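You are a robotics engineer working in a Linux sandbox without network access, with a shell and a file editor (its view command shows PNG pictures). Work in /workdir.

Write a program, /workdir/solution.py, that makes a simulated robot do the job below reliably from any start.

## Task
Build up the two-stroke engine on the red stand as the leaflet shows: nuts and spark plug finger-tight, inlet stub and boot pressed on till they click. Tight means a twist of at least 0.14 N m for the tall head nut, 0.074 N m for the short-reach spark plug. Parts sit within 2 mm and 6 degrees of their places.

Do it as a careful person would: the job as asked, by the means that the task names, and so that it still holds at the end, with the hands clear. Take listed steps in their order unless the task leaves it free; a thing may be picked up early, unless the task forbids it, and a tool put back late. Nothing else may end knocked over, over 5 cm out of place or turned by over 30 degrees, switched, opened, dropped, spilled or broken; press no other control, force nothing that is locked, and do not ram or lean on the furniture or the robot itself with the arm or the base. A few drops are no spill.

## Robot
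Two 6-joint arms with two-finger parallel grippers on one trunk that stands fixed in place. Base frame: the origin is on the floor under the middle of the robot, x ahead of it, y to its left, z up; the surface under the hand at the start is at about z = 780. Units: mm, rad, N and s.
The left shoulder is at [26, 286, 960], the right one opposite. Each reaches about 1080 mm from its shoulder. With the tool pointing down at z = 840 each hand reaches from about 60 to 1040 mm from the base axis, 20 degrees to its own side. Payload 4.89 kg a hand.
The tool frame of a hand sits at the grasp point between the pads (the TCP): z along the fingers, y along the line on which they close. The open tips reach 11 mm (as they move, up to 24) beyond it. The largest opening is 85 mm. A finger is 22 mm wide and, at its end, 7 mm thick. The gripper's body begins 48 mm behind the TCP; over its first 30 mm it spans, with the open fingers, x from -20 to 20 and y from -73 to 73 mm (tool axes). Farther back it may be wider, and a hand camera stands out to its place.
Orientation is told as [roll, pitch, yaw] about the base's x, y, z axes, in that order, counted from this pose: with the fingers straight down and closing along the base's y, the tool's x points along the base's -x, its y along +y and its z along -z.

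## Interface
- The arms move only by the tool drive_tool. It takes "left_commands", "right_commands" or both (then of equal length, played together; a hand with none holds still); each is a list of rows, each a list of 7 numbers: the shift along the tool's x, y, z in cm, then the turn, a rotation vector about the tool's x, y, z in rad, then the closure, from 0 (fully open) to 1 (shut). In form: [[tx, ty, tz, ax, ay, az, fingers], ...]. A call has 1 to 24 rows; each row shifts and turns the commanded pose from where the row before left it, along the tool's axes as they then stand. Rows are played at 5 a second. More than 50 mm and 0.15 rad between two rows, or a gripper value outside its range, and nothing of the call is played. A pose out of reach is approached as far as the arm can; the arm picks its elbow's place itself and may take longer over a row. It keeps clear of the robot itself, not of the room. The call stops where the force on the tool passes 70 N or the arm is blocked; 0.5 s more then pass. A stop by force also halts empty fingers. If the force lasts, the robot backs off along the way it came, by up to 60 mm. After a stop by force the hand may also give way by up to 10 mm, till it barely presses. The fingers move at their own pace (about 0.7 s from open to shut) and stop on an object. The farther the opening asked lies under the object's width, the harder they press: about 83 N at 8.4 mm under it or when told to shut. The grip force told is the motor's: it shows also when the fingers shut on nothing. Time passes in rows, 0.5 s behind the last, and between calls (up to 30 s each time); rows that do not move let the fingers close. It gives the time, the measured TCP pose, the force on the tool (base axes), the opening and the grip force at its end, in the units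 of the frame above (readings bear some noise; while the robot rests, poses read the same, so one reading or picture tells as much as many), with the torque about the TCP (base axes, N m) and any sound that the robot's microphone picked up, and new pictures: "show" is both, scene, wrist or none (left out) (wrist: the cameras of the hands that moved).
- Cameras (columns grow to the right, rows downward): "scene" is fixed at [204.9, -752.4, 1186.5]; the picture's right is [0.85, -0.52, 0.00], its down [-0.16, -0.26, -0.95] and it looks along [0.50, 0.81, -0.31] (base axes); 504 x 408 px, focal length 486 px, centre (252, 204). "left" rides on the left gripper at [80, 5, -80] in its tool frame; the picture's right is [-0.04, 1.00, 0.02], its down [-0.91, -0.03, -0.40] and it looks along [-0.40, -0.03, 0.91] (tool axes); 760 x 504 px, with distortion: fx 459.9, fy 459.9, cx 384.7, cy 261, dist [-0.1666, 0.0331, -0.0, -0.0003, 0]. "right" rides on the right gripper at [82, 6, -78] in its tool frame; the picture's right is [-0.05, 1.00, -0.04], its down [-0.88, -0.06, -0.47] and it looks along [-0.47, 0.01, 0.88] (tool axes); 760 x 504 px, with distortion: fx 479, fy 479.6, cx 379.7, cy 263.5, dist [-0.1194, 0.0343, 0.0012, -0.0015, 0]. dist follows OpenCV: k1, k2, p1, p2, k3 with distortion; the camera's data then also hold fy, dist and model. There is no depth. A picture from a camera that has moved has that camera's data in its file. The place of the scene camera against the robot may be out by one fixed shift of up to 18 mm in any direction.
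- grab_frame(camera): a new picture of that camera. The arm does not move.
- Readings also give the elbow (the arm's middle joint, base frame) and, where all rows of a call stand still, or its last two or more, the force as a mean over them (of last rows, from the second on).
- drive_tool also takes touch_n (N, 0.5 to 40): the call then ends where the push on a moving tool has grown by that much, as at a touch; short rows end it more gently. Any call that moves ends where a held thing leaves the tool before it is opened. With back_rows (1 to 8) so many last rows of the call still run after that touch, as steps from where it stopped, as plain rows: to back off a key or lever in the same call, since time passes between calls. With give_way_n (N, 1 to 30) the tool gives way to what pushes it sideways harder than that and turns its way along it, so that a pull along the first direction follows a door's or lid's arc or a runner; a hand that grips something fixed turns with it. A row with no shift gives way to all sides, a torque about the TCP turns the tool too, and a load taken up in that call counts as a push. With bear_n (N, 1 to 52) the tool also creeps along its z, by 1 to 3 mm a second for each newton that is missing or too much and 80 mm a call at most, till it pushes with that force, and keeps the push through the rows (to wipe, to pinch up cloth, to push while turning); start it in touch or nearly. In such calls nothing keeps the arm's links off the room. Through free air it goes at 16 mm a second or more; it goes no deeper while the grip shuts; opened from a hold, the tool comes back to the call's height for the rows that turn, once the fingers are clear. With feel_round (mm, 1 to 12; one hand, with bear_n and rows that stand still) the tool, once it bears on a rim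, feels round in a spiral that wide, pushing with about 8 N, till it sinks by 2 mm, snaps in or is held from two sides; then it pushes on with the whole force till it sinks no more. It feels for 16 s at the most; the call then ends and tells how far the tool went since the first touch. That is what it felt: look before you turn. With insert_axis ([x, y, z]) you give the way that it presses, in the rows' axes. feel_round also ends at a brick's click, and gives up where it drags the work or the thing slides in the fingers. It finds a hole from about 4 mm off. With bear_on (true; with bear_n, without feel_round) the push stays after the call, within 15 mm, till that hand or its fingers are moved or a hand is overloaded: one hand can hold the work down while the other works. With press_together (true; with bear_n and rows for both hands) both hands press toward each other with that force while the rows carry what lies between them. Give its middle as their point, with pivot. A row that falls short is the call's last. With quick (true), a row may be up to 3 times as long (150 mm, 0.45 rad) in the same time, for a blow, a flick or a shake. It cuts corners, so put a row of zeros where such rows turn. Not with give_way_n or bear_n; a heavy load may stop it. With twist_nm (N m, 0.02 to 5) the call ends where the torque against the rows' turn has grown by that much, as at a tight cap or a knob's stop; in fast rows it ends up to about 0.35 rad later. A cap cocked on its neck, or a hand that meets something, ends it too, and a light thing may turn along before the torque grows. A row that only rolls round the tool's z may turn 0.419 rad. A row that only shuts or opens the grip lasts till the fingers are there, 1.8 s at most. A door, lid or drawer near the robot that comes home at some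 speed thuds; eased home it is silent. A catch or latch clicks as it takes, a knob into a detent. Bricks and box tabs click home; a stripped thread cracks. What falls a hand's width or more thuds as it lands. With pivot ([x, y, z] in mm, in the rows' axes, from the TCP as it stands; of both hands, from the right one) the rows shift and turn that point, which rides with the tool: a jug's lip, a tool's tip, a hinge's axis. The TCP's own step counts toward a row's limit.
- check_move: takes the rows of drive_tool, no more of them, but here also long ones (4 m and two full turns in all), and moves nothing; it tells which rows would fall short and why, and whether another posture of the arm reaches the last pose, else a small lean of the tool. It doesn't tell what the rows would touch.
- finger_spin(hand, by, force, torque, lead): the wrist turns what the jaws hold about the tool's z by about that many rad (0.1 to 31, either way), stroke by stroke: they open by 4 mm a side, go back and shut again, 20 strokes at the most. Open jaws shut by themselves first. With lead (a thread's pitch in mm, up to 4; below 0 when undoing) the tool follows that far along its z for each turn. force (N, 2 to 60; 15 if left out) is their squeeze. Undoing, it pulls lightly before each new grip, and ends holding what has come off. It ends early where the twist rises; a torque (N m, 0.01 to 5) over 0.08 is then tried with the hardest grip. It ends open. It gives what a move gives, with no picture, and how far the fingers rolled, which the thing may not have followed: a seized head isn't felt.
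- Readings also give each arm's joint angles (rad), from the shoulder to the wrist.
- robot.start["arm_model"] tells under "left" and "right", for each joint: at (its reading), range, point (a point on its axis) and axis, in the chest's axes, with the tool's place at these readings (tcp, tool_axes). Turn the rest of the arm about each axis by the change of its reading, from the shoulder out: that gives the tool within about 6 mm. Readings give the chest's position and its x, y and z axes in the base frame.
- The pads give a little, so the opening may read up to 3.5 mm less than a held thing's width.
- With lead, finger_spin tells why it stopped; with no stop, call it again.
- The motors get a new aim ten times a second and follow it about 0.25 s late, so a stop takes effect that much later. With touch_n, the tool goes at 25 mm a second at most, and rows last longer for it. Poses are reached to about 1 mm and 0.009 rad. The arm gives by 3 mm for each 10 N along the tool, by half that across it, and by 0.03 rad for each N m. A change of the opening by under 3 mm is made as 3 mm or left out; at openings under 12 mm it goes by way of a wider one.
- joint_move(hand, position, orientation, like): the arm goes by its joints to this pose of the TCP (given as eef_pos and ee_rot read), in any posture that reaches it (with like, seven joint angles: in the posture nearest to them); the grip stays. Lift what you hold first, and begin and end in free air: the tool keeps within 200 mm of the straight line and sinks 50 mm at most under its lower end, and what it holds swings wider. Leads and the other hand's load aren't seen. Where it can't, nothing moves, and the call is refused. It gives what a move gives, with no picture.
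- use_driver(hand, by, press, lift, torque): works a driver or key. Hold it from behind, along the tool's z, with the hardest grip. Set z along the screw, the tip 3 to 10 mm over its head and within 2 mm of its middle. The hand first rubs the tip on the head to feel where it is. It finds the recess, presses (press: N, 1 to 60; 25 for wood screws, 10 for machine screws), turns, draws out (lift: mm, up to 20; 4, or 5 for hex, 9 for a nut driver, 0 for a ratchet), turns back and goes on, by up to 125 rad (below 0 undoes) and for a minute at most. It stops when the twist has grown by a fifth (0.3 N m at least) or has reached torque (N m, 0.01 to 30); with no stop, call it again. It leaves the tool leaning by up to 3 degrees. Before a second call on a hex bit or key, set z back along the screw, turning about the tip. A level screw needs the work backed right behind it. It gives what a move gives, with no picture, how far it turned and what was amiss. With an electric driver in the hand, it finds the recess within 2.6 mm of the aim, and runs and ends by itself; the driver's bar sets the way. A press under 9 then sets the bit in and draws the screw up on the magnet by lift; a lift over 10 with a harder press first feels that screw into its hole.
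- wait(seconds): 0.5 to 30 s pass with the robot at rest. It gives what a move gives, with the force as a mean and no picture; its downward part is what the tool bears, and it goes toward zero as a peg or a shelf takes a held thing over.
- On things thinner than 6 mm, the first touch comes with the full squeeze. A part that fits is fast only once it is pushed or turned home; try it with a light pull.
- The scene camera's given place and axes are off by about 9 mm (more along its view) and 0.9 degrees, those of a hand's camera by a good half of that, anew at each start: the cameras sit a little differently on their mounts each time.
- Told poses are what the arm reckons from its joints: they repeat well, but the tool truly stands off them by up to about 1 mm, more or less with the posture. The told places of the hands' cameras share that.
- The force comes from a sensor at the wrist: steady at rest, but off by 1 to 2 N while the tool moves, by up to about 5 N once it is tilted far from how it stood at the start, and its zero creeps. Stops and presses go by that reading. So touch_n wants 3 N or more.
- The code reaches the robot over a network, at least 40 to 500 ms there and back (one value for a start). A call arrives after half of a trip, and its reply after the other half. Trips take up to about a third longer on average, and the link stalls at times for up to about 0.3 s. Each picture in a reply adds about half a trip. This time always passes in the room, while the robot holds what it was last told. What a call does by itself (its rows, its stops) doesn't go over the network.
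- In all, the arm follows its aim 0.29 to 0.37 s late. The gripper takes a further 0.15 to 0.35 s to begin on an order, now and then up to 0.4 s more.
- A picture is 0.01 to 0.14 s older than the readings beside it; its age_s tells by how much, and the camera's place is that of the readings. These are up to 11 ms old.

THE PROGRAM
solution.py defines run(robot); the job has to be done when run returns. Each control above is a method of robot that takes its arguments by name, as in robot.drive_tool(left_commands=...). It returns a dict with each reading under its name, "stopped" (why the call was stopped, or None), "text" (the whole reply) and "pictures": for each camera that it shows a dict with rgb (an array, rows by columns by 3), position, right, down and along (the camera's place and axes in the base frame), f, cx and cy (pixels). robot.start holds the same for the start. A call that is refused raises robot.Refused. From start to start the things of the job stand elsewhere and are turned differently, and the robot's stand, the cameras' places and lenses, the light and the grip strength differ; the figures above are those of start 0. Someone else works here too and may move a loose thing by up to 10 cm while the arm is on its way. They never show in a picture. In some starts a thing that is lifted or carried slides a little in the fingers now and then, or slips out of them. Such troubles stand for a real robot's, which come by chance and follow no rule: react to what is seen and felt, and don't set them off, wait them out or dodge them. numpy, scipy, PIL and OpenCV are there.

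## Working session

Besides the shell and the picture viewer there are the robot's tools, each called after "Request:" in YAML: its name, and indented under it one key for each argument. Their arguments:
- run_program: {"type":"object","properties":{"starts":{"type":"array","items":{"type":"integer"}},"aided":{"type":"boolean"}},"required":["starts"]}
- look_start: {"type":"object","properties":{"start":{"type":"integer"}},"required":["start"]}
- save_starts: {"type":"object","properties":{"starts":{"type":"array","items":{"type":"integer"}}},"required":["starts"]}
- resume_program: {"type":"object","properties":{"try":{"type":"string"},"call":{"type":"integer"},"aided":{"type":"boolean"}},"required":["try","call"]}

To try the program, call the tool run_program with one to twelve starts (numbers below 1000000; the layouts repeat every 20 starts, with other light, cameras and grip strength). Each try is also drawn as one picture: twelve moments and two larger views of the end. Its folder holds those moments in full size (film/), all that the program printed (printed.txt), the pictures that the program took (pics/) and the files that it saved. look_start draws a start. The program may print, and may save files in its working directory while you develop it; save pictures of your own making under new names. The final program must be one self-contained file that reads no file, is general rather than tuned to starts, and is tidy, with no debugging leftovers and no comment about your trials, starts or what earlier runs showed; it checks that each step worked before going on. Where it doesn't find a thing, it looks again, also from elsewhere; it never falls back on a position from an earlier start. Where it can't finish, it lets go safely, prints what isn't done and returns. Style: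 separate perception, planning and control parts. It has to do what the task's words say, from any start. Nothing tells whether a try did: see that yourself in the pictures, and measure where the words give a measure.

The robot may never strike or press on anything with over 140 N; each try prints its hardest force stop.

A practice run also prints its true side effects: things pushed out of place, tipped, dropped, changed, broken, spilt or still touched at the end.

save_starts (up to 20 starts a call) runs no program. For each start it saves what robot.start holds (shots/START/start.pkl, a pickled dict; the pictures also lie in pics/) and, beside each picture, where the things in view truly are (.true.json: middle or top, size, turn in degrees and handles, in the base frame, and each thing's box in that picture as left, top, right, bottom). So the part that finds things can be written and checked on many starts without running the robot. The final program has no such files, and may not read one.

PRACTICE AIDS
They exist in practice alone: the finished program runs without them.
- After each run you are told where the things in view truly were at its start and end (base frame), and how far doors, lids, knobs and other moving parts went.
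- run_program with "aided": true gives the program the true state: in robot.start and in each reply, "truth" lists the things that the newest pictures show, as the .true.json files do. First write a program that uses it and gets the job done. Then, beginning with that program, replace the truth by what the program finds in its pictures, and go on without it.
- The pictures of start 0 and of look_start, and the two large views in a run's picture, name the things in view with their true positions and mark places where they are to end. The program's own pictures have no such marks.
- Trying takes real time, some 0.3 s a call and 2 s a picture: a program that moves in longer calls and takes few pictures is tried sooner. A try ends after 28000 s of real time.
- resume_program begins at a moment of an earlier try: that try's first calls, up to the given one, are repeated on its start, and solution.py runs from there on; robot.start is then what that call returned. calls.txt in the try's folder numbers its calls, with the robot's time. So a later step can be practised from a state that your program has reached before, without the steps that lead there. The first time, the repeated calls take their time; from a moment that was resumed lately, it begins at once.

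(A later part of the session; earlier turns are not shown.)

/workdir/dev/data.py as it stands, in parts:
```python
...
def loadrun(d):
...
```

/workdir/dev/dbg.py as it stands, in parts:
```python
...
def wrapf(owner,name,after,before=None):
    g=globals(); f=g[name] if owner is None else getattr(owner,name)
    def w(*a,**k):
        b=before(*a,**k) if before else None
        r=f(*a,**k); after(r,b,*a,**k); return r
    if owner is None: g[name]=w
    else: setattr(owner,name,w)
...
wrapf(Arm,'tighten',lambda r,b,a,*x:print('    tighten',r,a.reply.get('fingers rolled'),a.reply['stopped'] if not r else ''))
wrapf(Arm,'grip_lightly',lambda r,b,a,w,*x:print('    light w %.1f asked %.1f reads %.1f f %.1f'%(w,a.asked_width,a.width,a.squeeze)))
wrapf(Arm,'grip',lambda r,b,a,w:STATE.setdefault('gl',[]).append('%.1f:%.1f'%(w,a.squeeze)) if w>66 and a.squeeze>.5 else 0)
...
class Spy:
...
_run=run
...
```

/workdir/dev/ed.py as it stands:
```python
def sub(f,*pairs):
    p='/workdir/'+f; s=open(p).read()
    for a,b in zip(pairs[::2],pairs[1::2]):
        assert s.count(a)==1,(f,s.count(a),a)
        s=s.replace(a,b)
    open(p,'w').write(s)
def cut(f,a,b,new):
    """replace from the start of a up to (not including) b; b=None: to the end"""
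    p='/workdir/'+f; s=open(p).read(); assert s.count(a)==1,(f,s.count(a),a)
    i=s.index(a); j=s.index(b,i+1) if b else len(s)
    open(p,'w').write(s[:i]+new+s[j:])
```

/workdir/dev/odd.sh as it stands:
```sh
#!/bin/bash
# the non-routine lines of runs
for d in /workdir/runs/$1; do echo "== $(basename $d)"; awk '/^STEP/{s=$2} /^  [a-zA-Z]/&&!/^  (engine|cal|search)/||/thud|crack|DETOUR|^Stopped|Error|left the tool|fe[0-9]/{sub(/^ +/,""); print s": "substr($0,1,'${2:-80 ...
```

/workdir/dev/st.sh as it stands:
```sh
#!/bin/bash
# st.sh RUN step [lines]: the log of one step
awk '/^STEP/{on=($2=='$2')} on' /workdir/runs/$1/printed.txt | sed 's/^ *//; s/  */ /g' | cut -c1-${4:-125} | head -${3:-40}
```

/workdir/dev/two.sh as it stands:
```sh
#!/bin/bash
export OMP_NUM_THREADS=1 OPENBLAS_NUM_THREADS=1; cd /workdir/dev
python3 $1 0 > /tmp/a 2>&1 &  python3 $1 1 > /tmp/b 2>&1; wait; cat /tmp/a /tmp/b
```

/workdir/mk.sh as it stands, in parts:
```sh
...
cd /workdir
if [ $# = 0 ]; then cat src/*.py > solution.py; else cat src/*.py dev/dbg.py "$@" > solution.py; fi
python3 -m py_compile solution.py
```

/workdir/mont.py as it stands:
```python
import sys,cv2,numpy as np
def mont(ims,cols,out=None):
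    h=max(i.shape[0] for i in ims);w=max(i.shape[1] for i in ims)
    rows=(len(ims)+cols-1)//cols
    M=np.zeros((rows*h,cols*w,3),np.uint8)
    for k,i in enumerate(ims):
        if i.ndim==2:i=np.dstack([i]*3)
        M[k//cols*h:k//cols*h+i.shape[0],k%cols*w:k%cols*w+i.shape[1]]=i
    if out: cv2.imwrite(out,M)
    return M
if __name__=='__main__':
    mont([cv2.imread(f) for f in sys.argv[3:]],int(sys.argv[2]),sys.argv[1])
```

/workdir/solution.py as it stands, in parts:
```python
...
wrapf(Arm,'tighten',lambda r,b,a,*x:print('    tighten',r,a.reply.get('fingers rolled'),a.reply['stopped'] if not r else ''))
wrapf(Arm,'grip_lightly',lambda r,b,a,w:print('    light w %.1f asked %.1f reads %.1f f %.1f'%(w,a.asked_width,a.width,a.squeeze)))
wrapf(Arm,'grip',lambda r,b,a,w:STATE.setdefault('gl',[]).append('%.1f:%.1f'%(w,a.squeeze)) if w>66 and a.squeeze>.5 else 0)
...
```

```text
                                                                                                                                                                                                                                                                                                                                                                                                                                                                                                                                                                                                                                                                                                                                                                                                                                                                                                                                                                                                                                                                                                                                            
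END real 823 step 4
Traceback (most recent call last):
  File "solution.py", line 2176, in run
    try: _run(Spy(robot))
         ~~~~^^^^^^^^^^^^
  File "solution.py", line 2210, in _run
    return _main(robot)
  File "solution.py", line 2086, in run
    carry_out(fitter, step)
    ~~~~~~~~~^^^^^^^^^^^^^^
  File "solution.py", line 2198, in carry_out
    try: _co(f,st)
         ~~~^^^^^^
  File "solution.py", line 2106, in w
    r=f(*a,**k); after(r,b,*a,**k); return r
  File "solution.py", line 2060, in carry_out
    bring_part(fitter, step, failed)
    ~~~~~~~~~~^^^^^^^^^^^^^^^^^^^^^^
  File "solution.py", line 2038, in bring_part
    fitter.take(transfer.thing, transfer.grasp)
    ~~~~~~~~~~~^^^^^^^^^^^^^^^^^^^^^^^^^^^^^^^^
  File "solution.py", line 1825, in take
    arm.grip_lightly(grasp.width, 5.0 if kind in SQUEEZE else 2.0)
    ~~~~~~~~~~~~~~~~^^^^^^^^^^^^^^^^^^^^^^^^^^^^^^^^^^^^^^^^^^^^^^
  File "solution.py", line 2106, in w
    r=f(*a,**k); after(r,b,*a,**k); return r
  File "solution.py", line 2106, in w
    r=f(*a,**k); after(r,b,*a,**k); return r
                 ~~~~~^^^^^^^^^^^^
TypeError: <lambda>() takes 4 positional arguments but 5 were given

start 122: the program crashed; ended at 967 s after 408 calls; force stops 7, the hardest at 89 N; side effects: te gasket is still touched; picture: runs/027_start122/film.png
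truly, at the start (base frame, mm): reed valve block middle [484.0, -212.0, 817.0], turned -2.0 degrees; green base gasket middle [404.0, 149.0, 809.0], turned -88.0 degrees; finned cylinder barrel middle [543.0, 155.0, 837.0], turned -88.0 degrees; copper head gasket middle [399.0, 279.0, 809.0], turned -58.0 degrees; cylinder head middle [553.0, 284.0, 817.0], turned -125.0 degrees; hollow dowel middle [504.0, -394.0, 803.0], turned 127.0 degrees; head washer middle [395.0, -225.0, 806.0], turned 78.0 degrees; hollow dowel middle [583.0, -401.0, 803.0], turned -56.0 degrees; head washer middle [399.0, -272.0, 806.0], turned -63.0 degrees; head washer middle [403.0, -318.0, 806.0], turned -92.0 degrees; head washer middle [406.0, -365.0, 806.0], turned -86.0 degrees; rubber inlet stub middle [457.0, -403.0, 813.0], turned -166.0 degrees; tall head nut middle [538.0, -301.0, 803.0], turned 19.0 degrees; tall head nut middle [385.0, -318.0, 803.0], turned 58.0 degrees; tall head nut middle [549.0, -370.0, 803.0], turned -113.0 degrees; tall head nut middle [535.0, -207.0, 803.0], turned -91.0 degrees
truly, at the end (base frame, mm): green base gasket middle [404.0, 149.0, 810.0], turned -88.0 degrees; finned cylinder barrel middle [543.0, 155.0, 837.0], turned -88.0 degrees; copper head gasket middle [399.0, 279.0, 809.0], turned -58.0 degrees; cylinder head middle [553.0, 284.0, 817.0], turned -125.0 degrees; hollow dowel middle [439.0, -13.0, 889.0], turned 140.0 degrees; head washer middle [395.0, -225.0, 806.0], turned 78.0 degrees; hollow dowel middle [502.0, -71.0, 887.0], turned 60.0 degrees; head washer middle [399.0, -272.0, 806.0], turned -63.0 degrees; head washer middle [404.0, -319.0, 806.0], turned -95.0 degrees; head washer middle [406.0, -365.0, 806.0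], turned -86.0 degrees; rubber inlet stub middle [481.0, -186.0, 812.0], turned 125.0 degrees; tall head nut middle [540.0, -304.0, 803.0], turned -56.0 degrees; tall head nut middle [388.0, -319.0, 803.0], turned -22.0 degrees; tall head nut middle [552.0, -372.0, 803.0], turned -32.0 degrees; tall head nut middle [531.0, -208.0, 803.0], turned -172.0 degrees; short-reach spark plug middle [600.0, -330.0, 807.0], turned -102.0 degrees
                                                                                                                                                                                                                                                                                                                                                                                                                                                                                                                                                                                                                                                                                                                                                                                                                                                                                                                                                                                                                                                                                                                                           
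END real 1343 step 4
Traceback (most recent call last):
  File "solution.py", line 2176, in run
    try: _run(Spy(robot))
         ~~~~^^^^^^^^^^^^
  File "solution.py", line 2210, in _run
    return _main(robot)
  File "solution.py", line 2086, in run
    carry_out(fitter, step)
    ~~~~~~~~~^^^^^^^^^^^^^^
  File "solution.py", line 2198, in carry_out
    try: _co(f,st)
         ~~~^^^^^^
  File "solution.py", line 2106, in w
    r=f(*a,**k); after(r,b,*a,**k); return r
  File "solution.py", line 2060, in carry_out
    bring_part(fitter, step, failed)
    ~~~~~~~~~~^^^^^^^^^^^^^^^^^^^^^^
  File "solution.py", line 2038, in bring_part
    fitter.take(transfer.thing, transfer.grasp)
    ~~~~~~~~~~~^^^^^^^^^^^^^^^^^^^^^^^^^^^^^^^^
  File "solution.py", line 1825, in take
    arm.grip_lightly(grasp.width, 5.0 if kind in SQUEEZE else 2.0)
    ~~~~~~~~~~~~~~~~^^^^^^^^^^^^^^^^^^^^^^^^^^^^^^^^^^^^^^^^^^^^^^
  File "solution.py", line 2106, in w
    r=f(*a,**k); after(r,b,*a,**k); return r
  File "solution.py", line 2106, in w
    r=f(*a,**k); after(r,b,*a,**k); return r
                 ~~~~~^^^^^^^^^^^^
TypeError: <lambda>() takes 4 positional arguments but 5 were given

start 123: the program crashed; ended at 483 s after 225 calls; force stops 0; side effects: none; picture: runs/027_start123/film.png
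truly, at the start (base frame, mm): reed valve block middle [724.0, -140.0, 791.0], turned 134.0 degrees; green base gasket middle [596.0, 234.0, 795.0], turned -93.0 degrees; finned cylinder barrel middle [775.0, 234.0, 818.0], turned -143.0 degrees; copper head gasket middle [604.0, 350.0, 795.0], turned -89.0 degrees; cylinder head middle [736.0, 358.0, 802.0], turned -81.0 degrees; hollow dowel middle [763.0, -300.0, 787.0], turned 176.0 degrees; head washer middle [548.0, -185.0, 790.0], turned -74.0 degrees; hollow dowel middle [575.0, -180.0, 787.0], turned -83.0 degrees; head washer middle [548.0, -227.0, 790.0], turned 96.0 degrees; head washer middle [548.0, -268.0, 790.0], turned 87.0 degrees; head washer middle [548.0, -310.0, 790.0], turned 113.0 degrees; rubber inlet stub middle [722.0, -291.0, 796.0], turned 72.0 degrees; tall head nut middle [685.0, -362.0, 787.0], turned 113.0 degrees; tall head nut middle [500.0, -353.0, 778.0], turned 176.0 degrees; tall head nut middle [670.0, -260.0, 787.0], turned 77.0 degrees; tall head nut middle [525.0, -202.0, 787.0], turned 48.0 degrees
truly, at the end (base frame, mm): reed valve block middle [680.0, -54.0, 843.0], turned 88.0 degrees; green base gasket middle [596.0, 234.0, 795.0], turned -93.0 degrees; finned cylinder barrel middle [775.0, 234.0, 818.0], turned -143.0 degrees; copper head gasket middle [604.0, 350.0, 795.0], turned -89.0 degrees; cylinder head middle [736.0, 358.0, 802.0], turned -81.0 degrees; rubber inlet stub middle [680.0, -54.0, 867.0], turned -144.0 degrees; tall head nut middle [670.0, -260.0, 787.0], turned 77.0 degrees; tall head nut middle [525.0, -202.0, 787.0], turned 48.0 degrees; spark plug boot middle [611.0, -273.0, 791.0], turned 175.0 degrees; engine fittings board middle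 [642.0, -264.0, 789.0], turned -90.0 degrees; stand-mounted crankcase middle [683.0, 2.0, 862.0], turned -92.0 degrees; long paper towel middle [909.0, -411.0, 774.0], its own corners [[822.0, -328.0, 773.0], [800.0, -425.0, 773.0], [1000.0, -452.0, 775.0], [938.0, -351.0, 775.0]], 100% lying open; flat paper towel middle [961.0, -364.0, 773.0], its own corners [[890.0, -263.0, 773.0], [850.0, -445.0, 773.0], [1025.0, -445.0, 781.0], [1073.0, -298.0, 772.0]], 100% lying open; crumpled tissue middle [996.0, -367.0, 781.0]; creased paper towel middle [913.0, -476.0, 774.0], its own corners [[855.0, -418.0, 773.0], [874.0, -530.0, 773.0], [991.0, -531.0, 773.0], [984.0, -450.0, 773.0]], 100% lying open; paper offcut middle [972.0, 48.0, 790.0], its own corners [[939.0, 98.0, 784.0], [959.0, -1.0, 772.0], [986.0, 10.0, 788.0], [1007.0, 88.0, 815.0]], 100% lying open
                                                                                                                                                                                                                                                                                                                                                                                                                                                                                                                                                                                                                                                                                                                                                                                                                                                                                                                                                                                                                                                                                                                                                                                                                                                                                                                                                                                                                    
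END real 766 step 3
Traceback (most recent call last):
  File "solution.py", line 2176, in run
    try: _run(Spy(robot))
         ~~~~^^^^^^^^^^^^
  File "solution.py", line 2210, in _run
    return _main(robot)
  File "solution.py", line 2086, in run
    carry_out(fitter, step)
    ~~~~~~~~~^^^^^^^^^^^^^^
  File "solution.py", line 2198, in carry_out
    try: _co(f,st)
         ~~~^^^^^^
  File "solution.py", line 2106, in w
    r=f(*a,**k); after(r,b,*a,**k); return r
  File "solution.py", line 2060, in carry_out
    bring_part(fitter, step, failed)
    ~~~~~~~~~~^^^^^^^^^^^^^^^^^^^^^^
  File "solution.py", line 2030, in bring_part
    fitter.fish_out(bench.nested(step.kind))
    ~~~~~~~~~~~~~~~^^^^^^^^^^^^^^^^^^^^^^^^^
  File "solution.py", line 1862, in fish_out
    top = against.shifted(way * FISH[0] + UP * (depth + FISH[4]))
                                ^^^^
NameError: name 'FISH' is not defined

start 124: the program crashed; ended at 605 s after 280 calls; force stops 0; side effects: te gasket is still touched; picture: runs/027_start124/film.png
truly, at the start (base frame, mm): reed valve block middle [701.0, -363.0, 810.0], turned 145.0 degrees; green base gasket middle [654.0, 208.0, 804.0], turned -100.0 degrees; finned cylinder barrel middle [768.0, 167.0, 830.0], turned 107.0 degrees; copper head gasket middle [674.0, 336.0, 803.0], turned -90.0 degrees; cylinder head middle [817.0, 312.0, 811.0], turned -100.0 degrees; hollow dowel middle [773.0, -337.0, 797.0], turned -58.0 degrees; head washer middle [581.0, -205.0, 800.0], turned -93.0 degrees; hollow dowel middle [784.0, -209.0, 797.0], turned -154.0 degrees; head washer middle [575.0, -250.0, 800.0], turned -76.0 degrees; head washer middle [569.0, -295.0, 800.0], turned -110.0 degrees; head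 washer middle [562.0, -341.0, 800.0], turned 98.0 degrees; rubber inlet stub middle [695.0, -300.0, 806.0], turned -88.0 degrees; tall head nut middle [648.0, -252.0, 797.0], turned 18.0 degrees; tall head nut middle [648.0, -310.0, 797.0], turned -3.0 degrees; tall head nut middle [562.0, -391.0, 797.0], turned -45.0 degrees; tall head nut middle [736.0, -417.0, 797.0], turned 127.0 degrees
truly, at the end (base frame, mm): reed valve block middle [706.0, -114.0, 858.0], turned -96.0 degrees; green base gasket middle [654.0, 208.0, 805.0], turned -100.0 degrees; finned cylinder barrel middle [768.0, 167.0, 830.0], turned 107.0 degrees; copper head gasket middle [674.0, 336.0, 803.0], turned -90.0 degrees; hollow dowel middle [688.0, -6.0, 878.0], turned 107.0 degrees; head washer middle [582.0, -204.0, 800.0], turned -94.0 degrees; hollow dowel middle [739.0, -70.0, 878.0], turned -116.0 degrees; head washer middle [575.0, -250.0, 800.0], turned -76.0 degrees; head washer middle [570.0, -294.0, 800.0], turned -111.0 degrees; head washer middle [563.0, -340.0, 800.0], turned 98.0 degrees; rubber inlet stub middle [706.0, -114.0, 884.0], turned -90.0 degrees; tall head nut middle [650.0, -306.0, 796.0], turned 80.0 degrees; tall head nut middle [565.0, -389.0, 796.0], turned 37.0 degrees; tall head nut middle [739.0, -415.0, 796.0], turned 44.0 degrees; short-reach spark plug middle [763.0, -365.0, 800.0], turned -147.0 degrees; spark plug boot middle [557.0, -308.0, 800.0], turned 55.0 degrees
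                                                                                                                                                                                                                                                                                                                                                                                                                                                                                                                                                                                                                                                                                                                                                                                                                                                                                                                                                                                                                                                                                                                                            
END real 999 step 4
Traceback (most recent call last):
  File "solution.py", line 2176, in run
    try: _run(Spy(robot))
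         ~~~~^^^^^^^^^^^^
  File "solution.py", line 2210, in _run
    return _main(robot)
  File "solution.py", line 2086, in run
    carry_out(fitter, step)
    ~~~~~~~~~^^^^^^^^^^^^^^
  File "solution.py", line 2198, in carry_out
    try: _co(f,st)
         ~~~^^^^^^
  File "solution.py", line 2106, in w
    r=f(*a,**k); after(r,b,*a,**k); return r
  File "solution.py", line 2060, in carry_out
    bring_part(fitter, step, failed)
    ~~~~~~~~~~^^^^^^^^^^^^^^^^^^^^^^
  File "solution.py", line 2038, in bring_part
    fitter.take(transfer.thing, transfer.grasp)
    ~~~~~~~~~~~^^^^^^^^^^^^^^^^^^^^^^^^^^^^^^^^
  File "solution.py", line 1825, in take
    arm.grip_lightly(grasp.width, 5.0 if kind in SQUEEZE else 2.0)
    ~~~~~~~~~~~~~~~~^^^^^^^^^^^^^^^^^^^^^^^^^^^^^^^^^^^^^^^^^^^^^^
  File "solution.py", line 2106, in w
    r=f(*a,**k); after(r,b,*a,**k); return r
  File "solution.py", line 2106, in w
    r=f(*a,**k); after(r,b,*a,**k); return r
                 ~~~~~^^^^^^^^^^^^
TypeError: <lambda>() takes 4 positional arguments but 5 were given

start 125: the program crashed; ended at 494 s after 210 calls; force stops 0; side effects: te gasket is still touched; picture: runs/027_start125/film.png
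truly, at the start (base frame, mm): reed valve block middle [601.0, -326.0, 814.0], turned 4.0 degrees; green base gasket middle [606.0, 187.0, 812.0], turned -101.0 degrees; finned cylinder barrel middle [790.0, 98.0, 833.0], turned -31.0 degrees; copper head gasket middle [631.0, 315.0, 811.0], turned 68.0 degrees; cylinder head middle [755.0, 293.0, 818.0], turned 22.0 degrees; hollow dowel middle [642.0, -355.0, 801.0], turned -168.0 degrees; head washer middle [529.0, -201.0, 804.0], turned 87.0 degrees; hollow dowel middle [606.0, -383.0, 801.0], turned 178.0 degrees; head washer middle [516.0, -240.0, 804.0], turned -112.0 degrees; head washer middle [504.0, -279.0, 804.0], turned 66.0 degrees; head washer middle [491.0, -319.0, 804.0], turned 88.0 degrees; rubber inlet stub middle [643.0, -248.0, 810.0], turned -64.0 degrees; tall head nut middle [485.0, -150.0, 793.0], turned -117.0 degrees; tall head nut middle [707.0, -413.0, 793.0], turned -25.0 degrees; tall head nut middle [715.0, -363.0, 796.0], turned -74.0 degrees; tall head nut middle [482.0, -362.0, 801.0], turned 95.0 degrees
truly, at the end (base frame, mm): reed valve block middle [658.0, -122.0, 857.0], turned 77.0 degrees; green base gasket middle [607.0, 187.0, 815.0], turned -101.0 degrees; finned cylinder barrel middle [790.0, 98.0, 833.0], turned -31.0 degrees; copper head gasket middle [631.0, 316.0, 811.0], turned 68.0 degrees; cylinder head middle [756.0, 293.0, 818.0], turned 22.0 degrees; hollow dowel middle [653.0, -23.0, 876.0], turned 138.0 degrees; head washer middle [529.0, -201.0, 804.0], turned 87.0 degrees; head washer middle [516.0, -240.0, 804.0], turned -112.0 degrees; head washer middle [504.0, -279.0, 804.0], turned 66.0 degrees; head washer middle [491.0, -319.0, 804.0],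 turned 88.0 degrees; rubber inlet stub middle [658.0, -122.0, 880.0], turned 13.0 degrees; tall head nut middle [485.0, -150.0, 793.0], turned -117.0 degrees; tall head nut middle [707.0, -413.0, 793.0], turned -25.0 degrees; tall head nut middle [715.0, -363.0, 796.0], turned -74.0 degrees; tall head nut middle [479.0, -362.0, 801.0], turned 179.0 degrees; short-reach spark plug middle [626.0, -429.0, 804.0], turned 22.0 degrees
                                                                                                                                                                                                                                                                                                                                                                                                                                                                                                                                                                                                                                                                                                                                                                                                                                                                                                                                                                                                                                                                                                                                            
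END real 777 step 4
Traceback (most recent call last):
  File "solution.py", line 2176, in run
    try: _run(Spy(robot))
         ~~~~^^^^^^^^^^^^
  File "solution.py", line 2210, in _run
    return _main(robot)
  File "solution.py", line 2086, in run
    carry_out(fitter, step)
    ~~~~~~~~~^^^^^^^^^^^^^^
  File "solution.py", line 2198, in carry_out
    try: _co(f,st)
         ~~~^^^^^^
  File "solution.py", line 2106, in w
    r=f(*a,**k); after(r,b,*a,**k); return r
  File "solution.py", line 2060, in carry_out
    bring_part(fitter, step, failed)
    ~~~~~~~~~~^^^^^^^^^^^^^^^^^^^^^^
  File "solution.py", line 2038, in bring_part
    fitter.take(transfer.thing, transfer.grasp)
    ~~~~~~~~~~~^^^^^^^^^^^^^^^^^^^^^^^^^^^^^^^^
  File "solution.py", line 1825, in take
    arm.grip_lightly(grasp.width, 5.0 if kind in SQUEEZE else 2.0)
    ~~~~~~~~~~~~~~~~^^^^^^^^^^^^^^^^^^^^^^^^^^^^^^^^^^^^^^^^^^^^^^
  File "solution.py", line 2106, in w
    r=f(*a,**k); after(r,b,*a,**k); return r
  File "solution.py", line 2106, in w
    r=f(*a,**k); after(r,b,*a,**k); return r
                 ~~~~~^^^^^^^^^^^^
TypeError: <lambda>() takes 4 positional arguments but 5 were given

start 126: the program crashed; ended at 515 s after 241 calls; force stops 1, the hardest at 73 N; side effects: te gasket is still touched; picture: runs/027_start126/film.png
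truly, at the start (base frame, mm): reed valve block middle [563.0, -161.0, 804.0], turned 179.0 degrees; green base gasket middle [413.0, 226.0, 801.0], turned -100.0 degrees; finned cylinder barrel middle [562.0, 153.0, 823.0], turned -168.0 degrees; copper head gasket middle [433.0, 342.0, 801.0], turned 64.0 degrees; cylinder head middle [552.0, 333.0, 808.0], turned 141.0 degrees; hollow dowel middle [478.0, -267.0, 791.0], turned 82.0 degrees; head washer middle [377.0, -158.0, 794.0], turned -109.0 degrees; hollow dowel middle [358.0, -318.0, 791.0], turned -57.0 degrees; head washer middle [371.0, -199.0, 794.0], turned 73.0 degrees; head washer middle [365.0, -240.0, 794.0], turned 72.0 degrees; head washer middle [359.0, -281.0, 794.0], turned -88.0 degrees; rubber inlet stub middle [527.0, -234.0, 800.0], turned 32.0 degrees; tall head nut middle [419.0, -245.0, 791.0], turned 110.0 degrees; tall head nut middle [441.0, -302.0, 791.0], turned -38.0 degrees; tall head nut middle [530.0, -361.0, 791.0], turned -7.0 degrees; tall head nut middle [484.0, -208.0, 791.0], turned -73.0 degrees
truly, at the end (base frame, mm): reed valve block middle [495.0, -62.0, 847.0], turned -97.0 degrees; green base gasket middle [413.0, 226.0, 801.0], turned -100.0 degrees; finned cylinder barrel middle [562.0, 153.0, 823.0], turned -168.0 degrees; copper head gasket middle [433.0, 342.0, 801.0], turned 64.0 degrees; cylinder head middle [552.0, 333.0, 808.0], turned 141.0 degrees; head washer middle [377.0, -158.0, 794.0], turned -109.0 degrees; hollow dowel middle [527.0, -23.0, 865.0], turned 119.0 degrees; head washer middle [371.0, -199.0, 794.0], turned 73.0 degrees; head washer middle [365.0, -240.0, 794.0], turned 72.0 degrees; head washer middle [359.0, -281.0, 794.0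], turned -88.0 degrees; rubber inlet stub middle [495.0, -62.0, 870.0], turned 62.0 degrees; tall head nut middle [418.0, -245.0, 791.0], turned -161.0 degrees; tall head nut middle [439.0, -304.0, 791.0], turned -122.0 degrees; tall head nut middle [529.0, -365.0, 791.0], turned -92.0 degrees; tall head nut middle [481.0, -210.0, 791.0], turned -157.0 degrees; short-reach spark plug middle [574.0, -304.0, 794.0], turned 13.0 degrees
                                                                                                                                                                                                                                                                                                                                                                                                                                                                                                                                                                                                                                                                                                                                                                                                                                                                                                                                                                                                                                                                                                                                            
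END real 824 step 4
Traceback (most recent call last):
  File "solution.py", line 2176, in run
    try: _run(Spy(robot))
         ~~~~^^^^^^^^^^^^
  File "solution.py", line 2210, in _run
    return _main(robot)
  File "solution.py", line 2086, in run
    carry_out(fitter, step)
    ~~~~~~~~~^^^^^^^^^^^^^^
  File "solution.py", line 2198, in carry_out
    try: _co(f,st)
         ~~~^^^^^^
  File "solution.py", line 2106, in w
    r=f(*a,**k); after(r,b,*a,**k); return r
  File "solution.py", line 2060, in carry_out
    bring_part(fitter, step, failed)
    ~~~~~~~~~~^^^^^^^^^^^^^^^^^^^^^^
  File "solution.py", line 2038, in bring_part
    fitter.take(transfer.thing, transfer.grasp)
    ~~~~~~~~~~~^^^^^^^^^^^^^^^^^^^^^^^^^^^^^^^^
  File "solution.py", line 1825, in take
    arm.grip_lightly(grasp.width, 5.0 if kind in SQUEEZE else 2.0)
    ~~~~~~~~~~~~~~~~^^^^^^^^^^^^^^^^^^^^^^^^^^^^^^^^^^^^^^^^^^^^^^
  File "solution.py", line 2106, in w
    r=f(*a,**k); after(r,b,*a,**k); return r
  File "solution.py", line 2106, in w
    r=f(*a,**k); after(r,b,*a,**k); return r
                 ~~~~~^^^^^^^^^^^^
TypeError: <lambda>() takes 4 positional arguments but 5 were given

start 131: the program crashed; ended at 409 s after 201 calls; force stops 0; side effects: te gasket is still touched; picture: runs/027_start131/film.png
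truly, at the start (base frame, mm): reed valve block middle [699.0, -207.0, 812.0], turned -170.0 degrees; green base gasket middle [498.0, 129.0, 808.0], turned -81.0 degrees; finned cylinder barrel middle [639.0, 152.0, 831.0], turned -81.0 degrees; copper head gasket middle [477.0, 258.0, 808.0], turned 113.0 degrees; cylinder head middle [614.0, 269.0, 815.0], turned -37.0 degrees; hollow dowel middle [792.0, -423.0, 791.0], turned -108.0 degrees; head washer middle [529.0, -258.0, 802.0], turned 107.0 degrees; hollow dowel middle [652.0, -293.0, 799.0], turned 19.0 degrees; head washer middle [534.0, -300.0, 802.0], turned -82.0 degrees; head washer middle [540.0, -342.0, 802.0], turned -104.0 degrees; head washer middle [546.0, -384.0, 802.0], turned 91.0 degrees; rubber inlet stub middle [755.0, -330.0, 808.0], turned -128.0 degrees; tall head nut middle [661.0, -268.0, 799.0], turned -116.0 degrees; tall head nut middle [537.0, -368.0, 799.0], turned -88.0 degrees; tall head nut middle [605.0, -434.0, 799.0], turned -35.0 degrees; tall head nut middle [580.0, -400.0, 799.0], turned 172.0 degrees
truly, at the end (base frame, mm): reed valve block middle [652.0, -114.0, 856.0], turned -68.0 degrees; green base gasket middle [498.0, 129.0, 809.0], turned -81.0 degrees; finned cylinder barrel middle [639.0, 152.0, 831.0], turned -81.0 degrees; copper head gasket middle [477.0, 258.0, 808.0], turned 113.0 degrees; cylinder head middle [614.0, 269.0, 815.0], turned -37.0 degrees; hollow dowel middle [590.0, -34.0, 874.0], turned -113.0 degrees; head washer middle [529.0, -258.0, 802.0], turned 107.0 degrees; hollow dowel middle [660.0, -63.0, 874.0], turned 118.0 degrees; head washer middle [534.0, -300.0, 802.0], turned -82.0 degrees; head washer middle [540.0, -342.0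, 802.0], turned -104.0 degrees; head washer middle [546.0, -384.0, 802.0], turned 91.0 degrees; rubber inlet stub middle [652.0, -114.0, 880.0], turned -172.0 degrees; tall head nut middle [661.0, -268.0, 799.0], turned -116.0 degrees; tall head nut middle [537.0, -368.0, 799.0], turned -88.0 degrees; tall head nut middle [605.0, -434.0, 799.0], turned -35.0 degrees; tall head nut middle [580.0, -401.0, 799.0], turned 172.0 degrees
                                                                                                                                                                                                                                                                                                                                                                                                                                                                                                                                                                                                                                                                                                                                                                                                                                                                                                                                                                                                                                                                                                                                            
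END real 743 step 4
Traceback (most recent call last):
  File "solution.py", line 2176, in run
    try: _run(Spy(robot))
         ~~~~^^^^^^^^^^^^
  File "solution.py", line 2210, in _run
    return _main(robot)
  File "solution.py", line 2086, in run
    carry_out(fitter, step)
    ~~~~~~~~~^^^^^^^^^^^^^^
  File "solution.py", line 2198, in carry_out
    try: _co(f,st)
         ~~~^^^^^^
  File "solution.py", line 2106, in w
    r=f(*a,**k); after(r,b,*a,**k); return r
  File "solution.py", line 2060, in carry_out
    bring_part(fitter, step, failed)
    ~~~~~~~~~~^^^^^^^^^^^^^^^^^^^^^^
  File "solution.py", line 2038, in bring_part
    fitter.take(transfer.thing, transfer.grasp)
    ~~~~~~~~~~~^^^^^^^^^^^^^^^^^^^^^^^^^^^^^^^^
  File "solution.py", line 1825, in take
    arm.grip_lightly(grasp.width, 5.0 if kind in SQUEEZE else 2.0)
    ~~~~~~~~~~~~~~~~^^^^^^^^^^^^^^^^^^^^^^^^^^^^^^^^^^^^^^^^^^^^^^
  File "solution.py", line 2106, in w
    r=f(*a,**k); after(r,b,*a,**k); return r
  File "solution.py", line 2106, in w
    r=f(*a,**k); after(r,b,*a,**k); return r
                 ~~~~~^^^^^^^^^^^^
TypeError: <lambda>() takes 4 positional arguments but 5 were given

start 135: the program crashed; ended at 395 s after 186 calls; force stops 0; side effects: te gasket is still touched; picture: runs/027_start135/film.png
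truly, at the start (base frame, mm): reed valve block middle [613.0, -94.0, 815.0], turned 64.0 degrees; green base gasket middle [509.0, 263.0, 809.0], turned -86.0 degrees; finned cylinder barrel middle [702.0, 235.0, 834.0], turned 78.0 degrees; copper head gasket middle [499.0, 391.0, 809.0], turned -69.0 degrees; cylinder head middle [629.0, 393.0, 816.0], turned 129.0 degrees; hollow dowel middle [617.0, -213.0, 802.0], turned 124.0 degrees; head washer middle [506.0, -126.0, 805.0], turned -104.0 degrees; hollow dowel middle [660.0, -250.0, 802.0], turned -65.0 degrees; head washer middle [512.0, -168.0, 805.0], turned -68.0 degrees; head washer middle [518.0, -212.0, 805.0], turned -94.0 degrees; head washer middle [523.0, -254.0, 805.0], turned -76.0 degrees; rubber inlet stub middle [648.0, -189.0, 811.0], turned -147.0 degrees; tall head nut middle [585.0, -210.0, 802.0], turned 49.0 degrees; tall head nut middle [508.0, -298.0, 802.0], turned 105.0 degrees; tall head nut middle [566.0, -300.0, 802.0], turned 58.0 degrees; tall head nut middle [690.0, -240.0, 802.0], turned 91.0 degrees
truly, at the end (base frame, mm): reed valve block middle [661.0, 6.0, 860.0], turned 95.0 degrees; green base gasket middle [509.0, 262.0, 809.0], turned -86.0 degrees; finned cylinder barrel middle [702.0, 235.0, 834.0], turned 78.0 degrees; copper head gasket middle [499.0, 391.0, 809.0], turned -69.0 degrees; cylinder head middle [629.0, 393.0, 816.0], turned 129.0 degrees; head washer middle [506.0, -126.0, 805.0], turned -104.0 degrees; head washer middle [512.0, -168.0, 805.0], turned -68.0 degrees; head washer middle [518.0, -212.0, 805.0], turned -94.0 degrees; head washer middle [523.0, -254.0, 805.0], turned -76.0 degrees; rubber inlet stub middle [661.0, 6.0, 885.0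], turned -86.0 degrees; tall head nut middle [583.0, -207.0, 802.0], turned 129.0 degrees; tall head nut middle [504.0, -298.0, 802.0], turned -175.0 degrees; tall head nut middle [564.0, -297.0, 802.0], turned 138.0 degrees; tall head nut middle [687.0, -239.0, 802.0], turned 171.0 degrees; short-reach spark plug middle [623.0, -302.0, 805.0], turned -73.0 degrees; spark plug boot middle [729.0, -346.0, 797.0], turned 105.0 degrees
                                                                                                                                                                                                                                                                                                                                                                                                                                                                                                                                                                                                                                                                                                                                                                                                                                                                                                                                                                                                                                                                                                                                            
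END real 698 step 4
Traceback (most recent call last):
  File "solution.py", line 2176, in run
    try: _run(Spy(robot))
         ~~~~^^^^^^^^^^^^
  File "solution.py", line 2210, in _run
    return _main(robot)
  File "solution.py", line 2086, in run
    carry_out(fitter, step)
    ~~~~~~~~~^^^^^^^^^^^^^^
  File "solution.py", line 2198, in carry_out
    try: _co(f,st)
         ~~~^^^^^^
  File "solution.py", line 2106, in w
    r=f(*a,**k); after(r,b,*a,**k); return r
  File "solution.py", line 2060, in carry_out
    bring_part(fitter, step, failed)
    ~~~~~~~~~~^^^^^^^^^^^^^^^^^^^^^^
  File "solution.py", line 2038, in bring_part
    fitter.take(transfer.thing, transfer.grasp)
    ~~~~~~~~~~~^^^^^^^^^^^^^^^^^^^^^^^^^^^^^^^^
  File "solution.py", line 1825, in take
    arm.grip_lightly(grasp.width, 5.0 if kind in SQUEEZE else 2.0)
    ~~~~~~~~~~~~~~~~^^^^^^^^^^^^^^^^^^^^^^^^^^^^^^^^^^^^^^^^^^^^^^
  File "solution.py", line 2106, in w
    r=f(*a,**k); after(r,b,*a,**k); return r
  File "solution.py", line 2106, in w
    r=f(*a,**k); after(r,b,*a,**k); return r
                 ~~~~~^^^^^^^^^^^^
TypeError: <lambda>() takes 4 positional arguments but 5 were given
```

```bash
cd /workdir && cat > /tmp/e.py <<'EOF'
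import sys; sys.path.insert(0,'/workdir/dev')
from ed import *
sub('dev/dbg.py',"wrapf(Arm,'grip_lightly',lambda r,b,a,w:","wrapf(Arm,'grip_lightly',lambda r,b,a,w,*x:",
"    try: _run(Spy(robot))\n","    try: _run(Spy(robot))\n    except Exception as e:\n        import traceback; print(traceback.format_exc()); STATE['step']='%s Error %r'%(STATE.get('step'),e)\n")
EOF
python3 /tmp/e.py
dev/odd.sh '027_start1[23]?' 105 26 | grep -v exhaust; cat runs/027_start49/calls.txt | sed -n 24,32p | cut -c1-200
```

```text
== 027_start120
1: 242 heard: thud
1: FORCED DROP inlet stub [ 627. -217.  964.] engine [261. -47. 195.]
1: the held thing left the tool
1: 320  d[-0.1 -0.4 24. ] F[-0.1  0.5  0.1] Tz-0.02 w19.6/0 the held thing left the tool; the commanded pose
2: 395  d[  1.2   0.3 100. ] F[-0.2  1.3  0.8] Tz-0.06 w7.1/0 the held thing left the tool; the commanded po
4: File "<frozen runpy>", line 203, in _run_module_as_main
4: File "<frozen runpy>", line 88, in _run_code
4: File "solution.py", line 2176, in run
4: File "solution.py", line 2210, in _run
4: File "solution.py", line 2086, in run
4: File "solution.py", line 2198, in carry_out
4: File "solution.py", line 2106, in w
4: File "solution.py", line 2060, in carry_out
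4: File "solution.py", line 2038, in bring_part
4: File "solution.py", line 1825, in take
      2 4: File "solution.py", line 2106, in w
4: TypeError: <lambda>() takes 4 positional arguments but 5 were given
== 027_start122
0: 183 heard: thud, thud
0: FORCED DROP reed block [ 476.  -95. 1063.] engine [-49.  -3. 259.]
0: the held thing left the tool
      2 0: the fingers cannot get at the reed block
0: GIVEN UP the reed block is not found
1: 531  d[-0.4  0.  -0.2] F[-0.5  0.   0. ] Tz0.01 w29.1/6 the held thing left the tool; the commanded pose 
1: 540 heard: thud
1: FORCED DROP inlet stub [ 462. -170. 1042.] engine [-118.   13.  240.]
1: the held thing left the tool
      5 1: the hand does not get to its place
1: GIVEN UP the inlet stub does not get onto its seat
2: 732 heard: thud
2: FORCED DROP dowel [ 505.  -76. 1040.] engine [-33. -31. 237.]
2: the held thing left the tool
3: plan DETOUR dowel [ 592. -186.  801.] 8.7/2.9 a1.57 h7 p1 s0 E open 8.0 fall 0.0
4: File "<frozen runpy>", line 203, in _run_module_as_main
4: File "<frozen runpy>", line 88, in _run_code
4: File "solution.py", line 2176, in run
4: File "solution.py", line 2210, in _run
4: File "solution.py", line 2086, in run
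4: File "solution.py", line 2198, in carry_out
4: File "solution.py", line 2106, in w
== 027_start123
0: 174 heard: thud
0: FORCED DROP reed block [ 720. -131.  918.] engine [154.  45. 155.]
0: the held thing left the tool
1: FORCED DROP inlet stub [ 701. -173.  921.] engine [199.  26. 158.]
1: the held thing left the tool
3: 410 heard: thud
3: FORCED DROP dowel [ 715.  -33. 1001.] engine [ 50.  36. 243.]
3: the held thing left the tool
3: the fingers cannot get at the dowel
3: File "<frozen runpy>", line 203, in _run_module_as_main
3: File "<frozen runpy>", line 88, in _run_code
3: File "solution.py", line 2176, in run
3: File "solution.py", line 2210, in _run
3: File "solution.py", line 2086, in run
3: File "solution.py", line 2198, in carry_out
3: File "solution.py", line 2106, in w
3: File "solution.py", line 2060, in carry_out
3: File "solution.py", line 2030, in bring_part
3: File "solution.py", line 1862, in fish_out
3: NameError: name 'FISH' is not defined
== 027_start124
1: FORCED DROP inlet stub [ 702. -109.  929.] engine [ 73.  -1. 143.]
1: the held thing left the tool
2: 329 heard: thud
2: FORCED DROP dowel [ 729. -185. 1028.] engine [144.  31. 238.]
2: the held thing left the tool
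2: 414 be8,fe3.5 d[ -0.4   1.6 -83.7] F[-1.5 -0.9  0. ] Tz0.10 w10.5/55  
2: 434 be8,fe3.5 d[ 0.3 -1.6 -2.9] F[-1.   0.1  8.7] Tz0.13 w10.5/55  
3: the fingers don't get down to the dowel
3: 539 be8,fe3.5 d[ 1.9 -5.5 -2.6] F[ 1.4 -5.2  8.5] Tz0.06 w9.9/58  
4: File "<frozen runpy>", line 203, in _run_module_as_main
4: File "<frozen runpy>", line 88, in _run_code
4: File "solution.py", line 2176, in run
4: File "solution.py", line 2210, in _run
4: File "solution.py", line 2086, in run
4: File "solution.py", line 2198, in carry_out
4: File "solution.py", line 2106, in w
4: File "solution.py", line 2060, in carry_out
4: File "solution.py", line 2038, in bring_part
== 027_start125
1: 226  d[-0.1  0.1  0.4] F[0.1 0.3 0. ] Tz0.01 w25.5/6 the held thing left the tool; the commanded pose is 
3: 329 heard: thud, thud
3: FORCED DROP dowel [ 695.  -91. 1014.] engine [ 33.  32. 243.]
3: the held thing left the tool
3: GIVEN UP the dowel is not found
4: File "<frozen runpy>", line 203, in _run_module_as_main
4: File "<frozen runpy>", line 88, in _run_code
4: File "solution.py", line 2176, in run
4: File "solution.py", line 2210, in _run
4: File "solution.py", line 2086, in run
4: File "solution.py", line 2198, in carry_out
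4: File "solution.py", line 2106, in w
4: File "solution.py", line 2060, in carry_out
4: File "solution.py", line 2038, in bring_part
4: File "solution.py", line 1825, in take
      2 4: File "solution.py", line 2106, in w
4: TypeError: <lambda>() takes 4 positional arguments but 5 were given
== 027_start126
1: 214 heard: thud
1: FORCED DROP inlet stub [500. -92. 960.] engine [105.   9. 195.]
1: the held thing left the tool
1: 329 be8,fe3.5 d[  0.8   3.3 -11.5] F[0.6 0.3 1.8] Tz0.00 w29.6/40 it sank and bears again, or is held fro
2: 373 heard: thud
2: FORCED DROP dowel [ 474. -262. 1003.] engine [288.   6. 242.]
2: the held thing left the tool
4: File "<frozen runpy>", line 203, in _run_module_as_main
4: File "<frozen runpy>", line 88, in _run_code
4: File "solution.py", line 2176, in run
4: File "solution.py", line 2210, in _run
4: File "solution.py", line 2086, in run
4: File "solution.py", line 2198, in carry_out
4: File "solution.py", line 2106, in w
4: File "solution.py", line 2060, in carry_out
4: File "solution.py", line 2038, in bring_part
4: File "solution.py", line 1825, in take
      2 4: File "solution.py", line 2106, in w
4: TypeError: <lambda>() takes 4 positional arguments but 5 were given
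== 027_start131
2: 282 be8,fe3.5 d[  3.1  -0.9 -84.6] F[-0.3 -1.  -1.2] Tz0.05 w9.8/70  
3: 337 be8,fe3.5 d[ 0.4  1.1 -2.6] F[-1.9  1.   1.8] Tz0.06 w9.4/69 it sank and bears again, or is held from
4: File "<frozen runpy>", line 203, in _run_module_as_main
4: File "<frozen runpy>", line 88, in _run_code
4: File "solution.py", line 2176, in run
4: File "solution.py", line 2210, in _run
4: File "solution.py", line 2086, in run
4: File "solution.py", line 2198, in carry_out
4: File "solution.py", line 2106, in w
4: File "solution.py", line 2060, in carry_out
4: File "solution.py", line 2038, in bring_part
4: File "solution.py", line 1825, in take
      2 4: File "solution.py", line 2106, in w
4: TypeError: <lambda>() takes 4 positional arguments but 5 were given
== 027_start135
0: FORCED DROP reed block [661.   4. 934.] engine [ 75.  -0. 150.]
0: the held thing left the tool
3: 342 be8,fe3.5 d[ 0.5  0.3 -0.8] F[-1.4  0.5 -0.1] Tz0.03 w9.6/48 it sank and bears again, or is held from
4: File "<frozen runpy>", line 203, in _run_module_as_main
4: File "<frozen runpy>", line 88, in _run_code
4: File "solution.py", line 2176, in run
4: File "solution.py", line 2210, in _run
4: File "solution.py", line 2086, in run
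4: File "solution.py", line 2198, in carry_out
4: File "solution.py", line 2106, in w
4: File "solution.py", line 2060, in carry_out
4: File "solution.py", line 2038, in bring_part
4: File "solution.py", line 1825, in take
      2 4: File "solution.py", line 2106, in w
4: TypeError: <lambda>() takes 4 positional arguments but 5 were given
24 90.8 s drive_tool
25 92.0 s drive_tool
26 93.1 s drive_tool
27 94.3 s drive_tool
28 97.3 s drive_tool
29 100.3 s drive_tool
30 100.7 s grab_frame
31 102.4 s drive_tool
32 104.0 s drive_tool
```

```bash
cd /workdir && sed -n 24,32p runs/027_start1009/calls.txt | cut -c1-200; cd dev; python3 - <<'EOF'
from data import *
for r in ('027_start9','027_start29','027_start49','027_start1009'):
    G=loadrun(r); print(r,[(i,e['tool'][0].round(1),round(e['width'],1)) for i,e in enumerate(G.L['log']) if e['width']<30])
EOF
```

```text
24 82.8 s drive_tool
25 83.8 s drive_tool
26 84.8 s drive_tool
27 85.7 s drive_tool
28 86.7 s drive_tool
29 89.7 s drive_tool
30 93.1 s drive_tool
31 94.5 s drive_tool
32 94.6 s grab_frame
027_start9 [(11, array([566. , -60.5, 832.4]), 0.0), (16, array([578. , -62.1, 833.1]), 0.0)]
027_start29 [(11, array([564.1, -61.2, 832.5]), 0.0)]
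027_start49 [(11, array([562.1, -60.7, 832.5]), 0.0)]
027_start1009 [(11, array([571.9, -62.3, 853.8]), 9.6)]
```

```bash
cd /workdir && sed -i 's#/^  \[a-zA-Z\]/&&!/^  (engine|cal|search)/#/^  [a-zA-Z]/\&\&!/^  (engine|cal|search|exhaust|File)/#' dev/odd.sh; dev/st.sh 027_start122 0 30 100 | grep -v "^follow"; dev/st.sh 027_start122 1 26 150| grep -v "^follow"; dev/st.sh 027_start123 3 16 100| grep -v "^follow";  dev/st.sh 027_start125 3 20 100| grep -v "^follow"; grep -h "force" runs/027_start12[26]/printed.txt | cut -c1-160 | head
```

```text
STEP 0 reed block t 162 call 48 real 382
plan seat [ 484. -212. 817.] 0.1/0.0 a0.00 h33 p2.5 s0 open 8.0 fall 0.0
again #23 0.67 [-0.04 -0.17 0. ] 0 deg
174 to4 d[ -0.4 0.1 -13.7] F[ 0.2 0.3 -0.5] Tz0.01 w31.6/0 
hand #24 0.62 [-0.56 0.37 -0. ] [ 0. -0. -0.] w23.2/75
183 heard: thud, thud
FORCED DROP reed block [ 476. -95. 1063.] engine [-49. -3. 259.]
the held thing left the tool
seat #26 0.00 [ 0.62 0.02 16.46] y-0.1 t0.1
search 
search re52
plan seat [715. -78. 800.] 2.4/2.2 a-1.00 h35 p3.5 s-7 open 8.0 fall 0.0
again #35 0.56 [-2.57 -0.49 0. ] 7 deg
249 to4 d[ 1.5 -0.2 -19.5] F[ 0. 0.6 -0.3] Tz0.00 w31.3/0 STOP 
250 to4 d[-1.3 -0.2 -1.2] F[0.2 1.8 2.3] Tz0.03 w31.3/0 
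251 to4 d[-0.2 0.4 -0.7] F[-0.1 2.5 3. ] Tz0.02 w31.3/0 
hand #36 0.63 [-0.39 0.02 -1.9 ] [-0.5 -0.1 0.2] w23.6/74
hand #37 0.66 [ 0.02 -0.11 0. ] [-0.2 0. 0.1] w23.6/74
273 to4.5 d[ 0.6 0.8 -9.6] F[-1.3 -0.3 0.3] Tz0.21 w23.6/74 
275 to4.5 d[ -0.1 -0.4 -21.9] F[-0.8 -0.2 0.3] Tz0.16 w23.6/74 
277 be8 d[ 0.1 0.2 -6.4] F[-0.9 0. 0.4] Tz0.16 w23.6/74 
lower aim [ 0.02 -0.07] left -7.9 meets 26.7 fall 0.0
seat #39 0.00 [ 0.33 -0.01 19.91] y-0.0 t0.1
search re60
the fingers cannot get at the reed block
seat #45 0.00 [ 0.58 -0.07 15.12] y-0.0 t0.1
STEP 1 inlet stub t 520 call 193 real 793
plan seat [ 456. -403. 812.] 0.1/0.0 a0.00 h17 p5 s0 open 8.0 fall 0.0
again #80 0.66 [ 0.15 -0.21 0. ] 0 deg
527 to4 d[ 0.4 0.1 -25.1] F[ 0.6 0.2 -0.4] Tz0.01 w40.3/0 
531 d[-0.4 0. -0.2] F[-0.5 0. 0. ] Tz0.01 w29.1/6 the held thing left the tool; the commanded pose is now the measured o 
hand #81 0.46 [0.21 0.05 0. ] [0. 0. 0.] w29.1/7
540 heard: thud
FORCED DROP inlet stub [ 462. -170. 1042.] engine [-118. 13. 240.]
the held thing left the tool
seat #83 0.00 [0.17 0.09 9.75] y-0.0 t0.1
search in65
plan seat [ 481. -187. 813.] 1.9/1.5 a0.85 h22 p4 s0 open 8.0 fall 0.0
again #88 0.66 [ 0.02 -0. 0. ] 0 deg
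582 d[ 0.6 0. -0.9] F[-3.3 -2.2 5.4] Tz0.18 w40.9/0 the force on the tool passed its limit at 89 N (the readings are from 
585 d[ 0.5 0.2 -0.8] F[-2.7 0.1 4.8] Tz0.15 w40.9/1 the force on the tool passed its limit at 87 N (the readings are from 
the hand does not get to its place
seat #90 0.00 [-0.02 -0.06 9.73] y-0.2 t0.0
plan seat [ 481. -187. 813.] 2.7/2.0 a1.10 h22 p4 s0 open 8.0 fall 0.0
again #91 0.61 [0.08 0.1 0. ] 0 deg
606 d[ 1.2 -0.2 -2.1] F[-1.4 -2.1 -0.2] Tz0.09 w40.9/0 the force on the tool passed its limit at 75 N (the readings are from 
the hand does not get to its place
seat #93 0.00 [0.27 0.06 9.87] y0.1 t0.1
plan seat [ 481. -187. 813.] 2.8/2.5 a-1.10 h22 p4 s0 open 8.0 fall 0.0
STEP 3 dowel t 391 call 182 real 659
plan seat [ 764. -299. 787.] 0.5/0.0 a0.50 h10.5 p2.5 s4 open 8.0 fall 0.0
again #54 0.82 [ 0.33 -0.28 0. ] 0 deg
401 to4 d[ -0.2 -0.1 -10.5] F[-0.1 -0.4 1.8] Tz0.06 w17.2/0 
hand #55 0.75 [ 0.07 0.42 -0.04] [-0. -0. 0.] w9.2/86
410 heard: thud
FORCED DROP dowel [ 715. -33. 1001.] engine [ 50. 36. 243.]
the held thing left the tool
seat #57 0.18 [ 0.11 -0.1 5.57] y-2.1 t0.0
search do60
the fingers cannot get at the dowel
seat #63 0.17 [ 0.04 0.21 89.4 ] y-0.3 t0.1
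search do53
482 to5 d[ 0.7 -0.2 -27.7] F[-0.5 0.3 1.3] Tz0.02 w18.9/0 
STEP 3 dowel t 310 call 125 real 573
plan seat [ 606. -383. 801.] 0.7/0.2 a0.50 h10.5 p2.5 s4 open 8.0 fall 0.0
again #38 0.72 [-0.26 0.25 0. ] 0 deg
321 to4 d[ -0.1 0.6 -11.5] F[-1. -0.2 0.4] Tz-0.09 w16.8/0 
hand #39 0.75 [ 0.2 0.02 -0.11] [ 0. 0. -0.] w9.2/83
329 heard: thud, thud
FORCED DROP dowel [ 695. -91. 1014.] engine [ 33. 32. 243.]
the held thing left the tool
seat #41 0.15 [ 0. -0.09 5.18] y0.4 t0.0
search do37
search do28
search do37
search do22
search do35
GIVEN UP the dowel is not found
TRUE [('holl', [653.0, -23.0, 876.0], [869.0, 883.0]), ('holl', [743.0, -98.0, 791.0], [785.0, 797.0
dowel: on
      582  d[ 0.6  0.  -0.9] F[-3.3 -2.2  5.4] Tz0.18 w40.9/0 the force on the tool passed its limit at 89 N (the readings are from  
      585  d[ 0.5  0.2 -0.8] F[-2.7  0.1  4.8] Tz0.15 w40.9/1 the force on the tool passed its limit at 87 N (the readings are from  
      606  d[ 1.2 -0.2 -2.1] F[-1.4 -2.1 -0.2] Tz0.09 w40.9/0 the force on the tool passed its limit at 75 N (the readings are from  
      638  d[ 0.8  0.3 -0.9] F[-1.7 -2.   2.1] Tz0.15 w41.2/0 the force on the tool passed its limit at 74 N (the readings are from  
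      662  d[ 1.8  0.1 -1.7] F[-4.4 -2.7  7.1] Tz0.24 w41.2/0 the force on the tool passed its limit at 72 N (the readings are from  
      665  d[ 0.5  0.3 -1.1] F[-3.8 -1.   6.1] Tz0.22 w41.2/0 the force on the tool passed its limit at 89 N (the readings are from  
      686  d[ 0.4 -1.3 -3.9] F[-0.5 -2.2 -0.8] Tz0.04 w41.2/0 the force on the tool passed its limit at 73 N (the readings are from  
      346  d[ 1.  -0.5 -1. ] F[ 0.5 -0.7  0.1] Tz0.01 w19.2/1 the force on the tool passed its limit at 73 N (the readings are from  heard: snap
```

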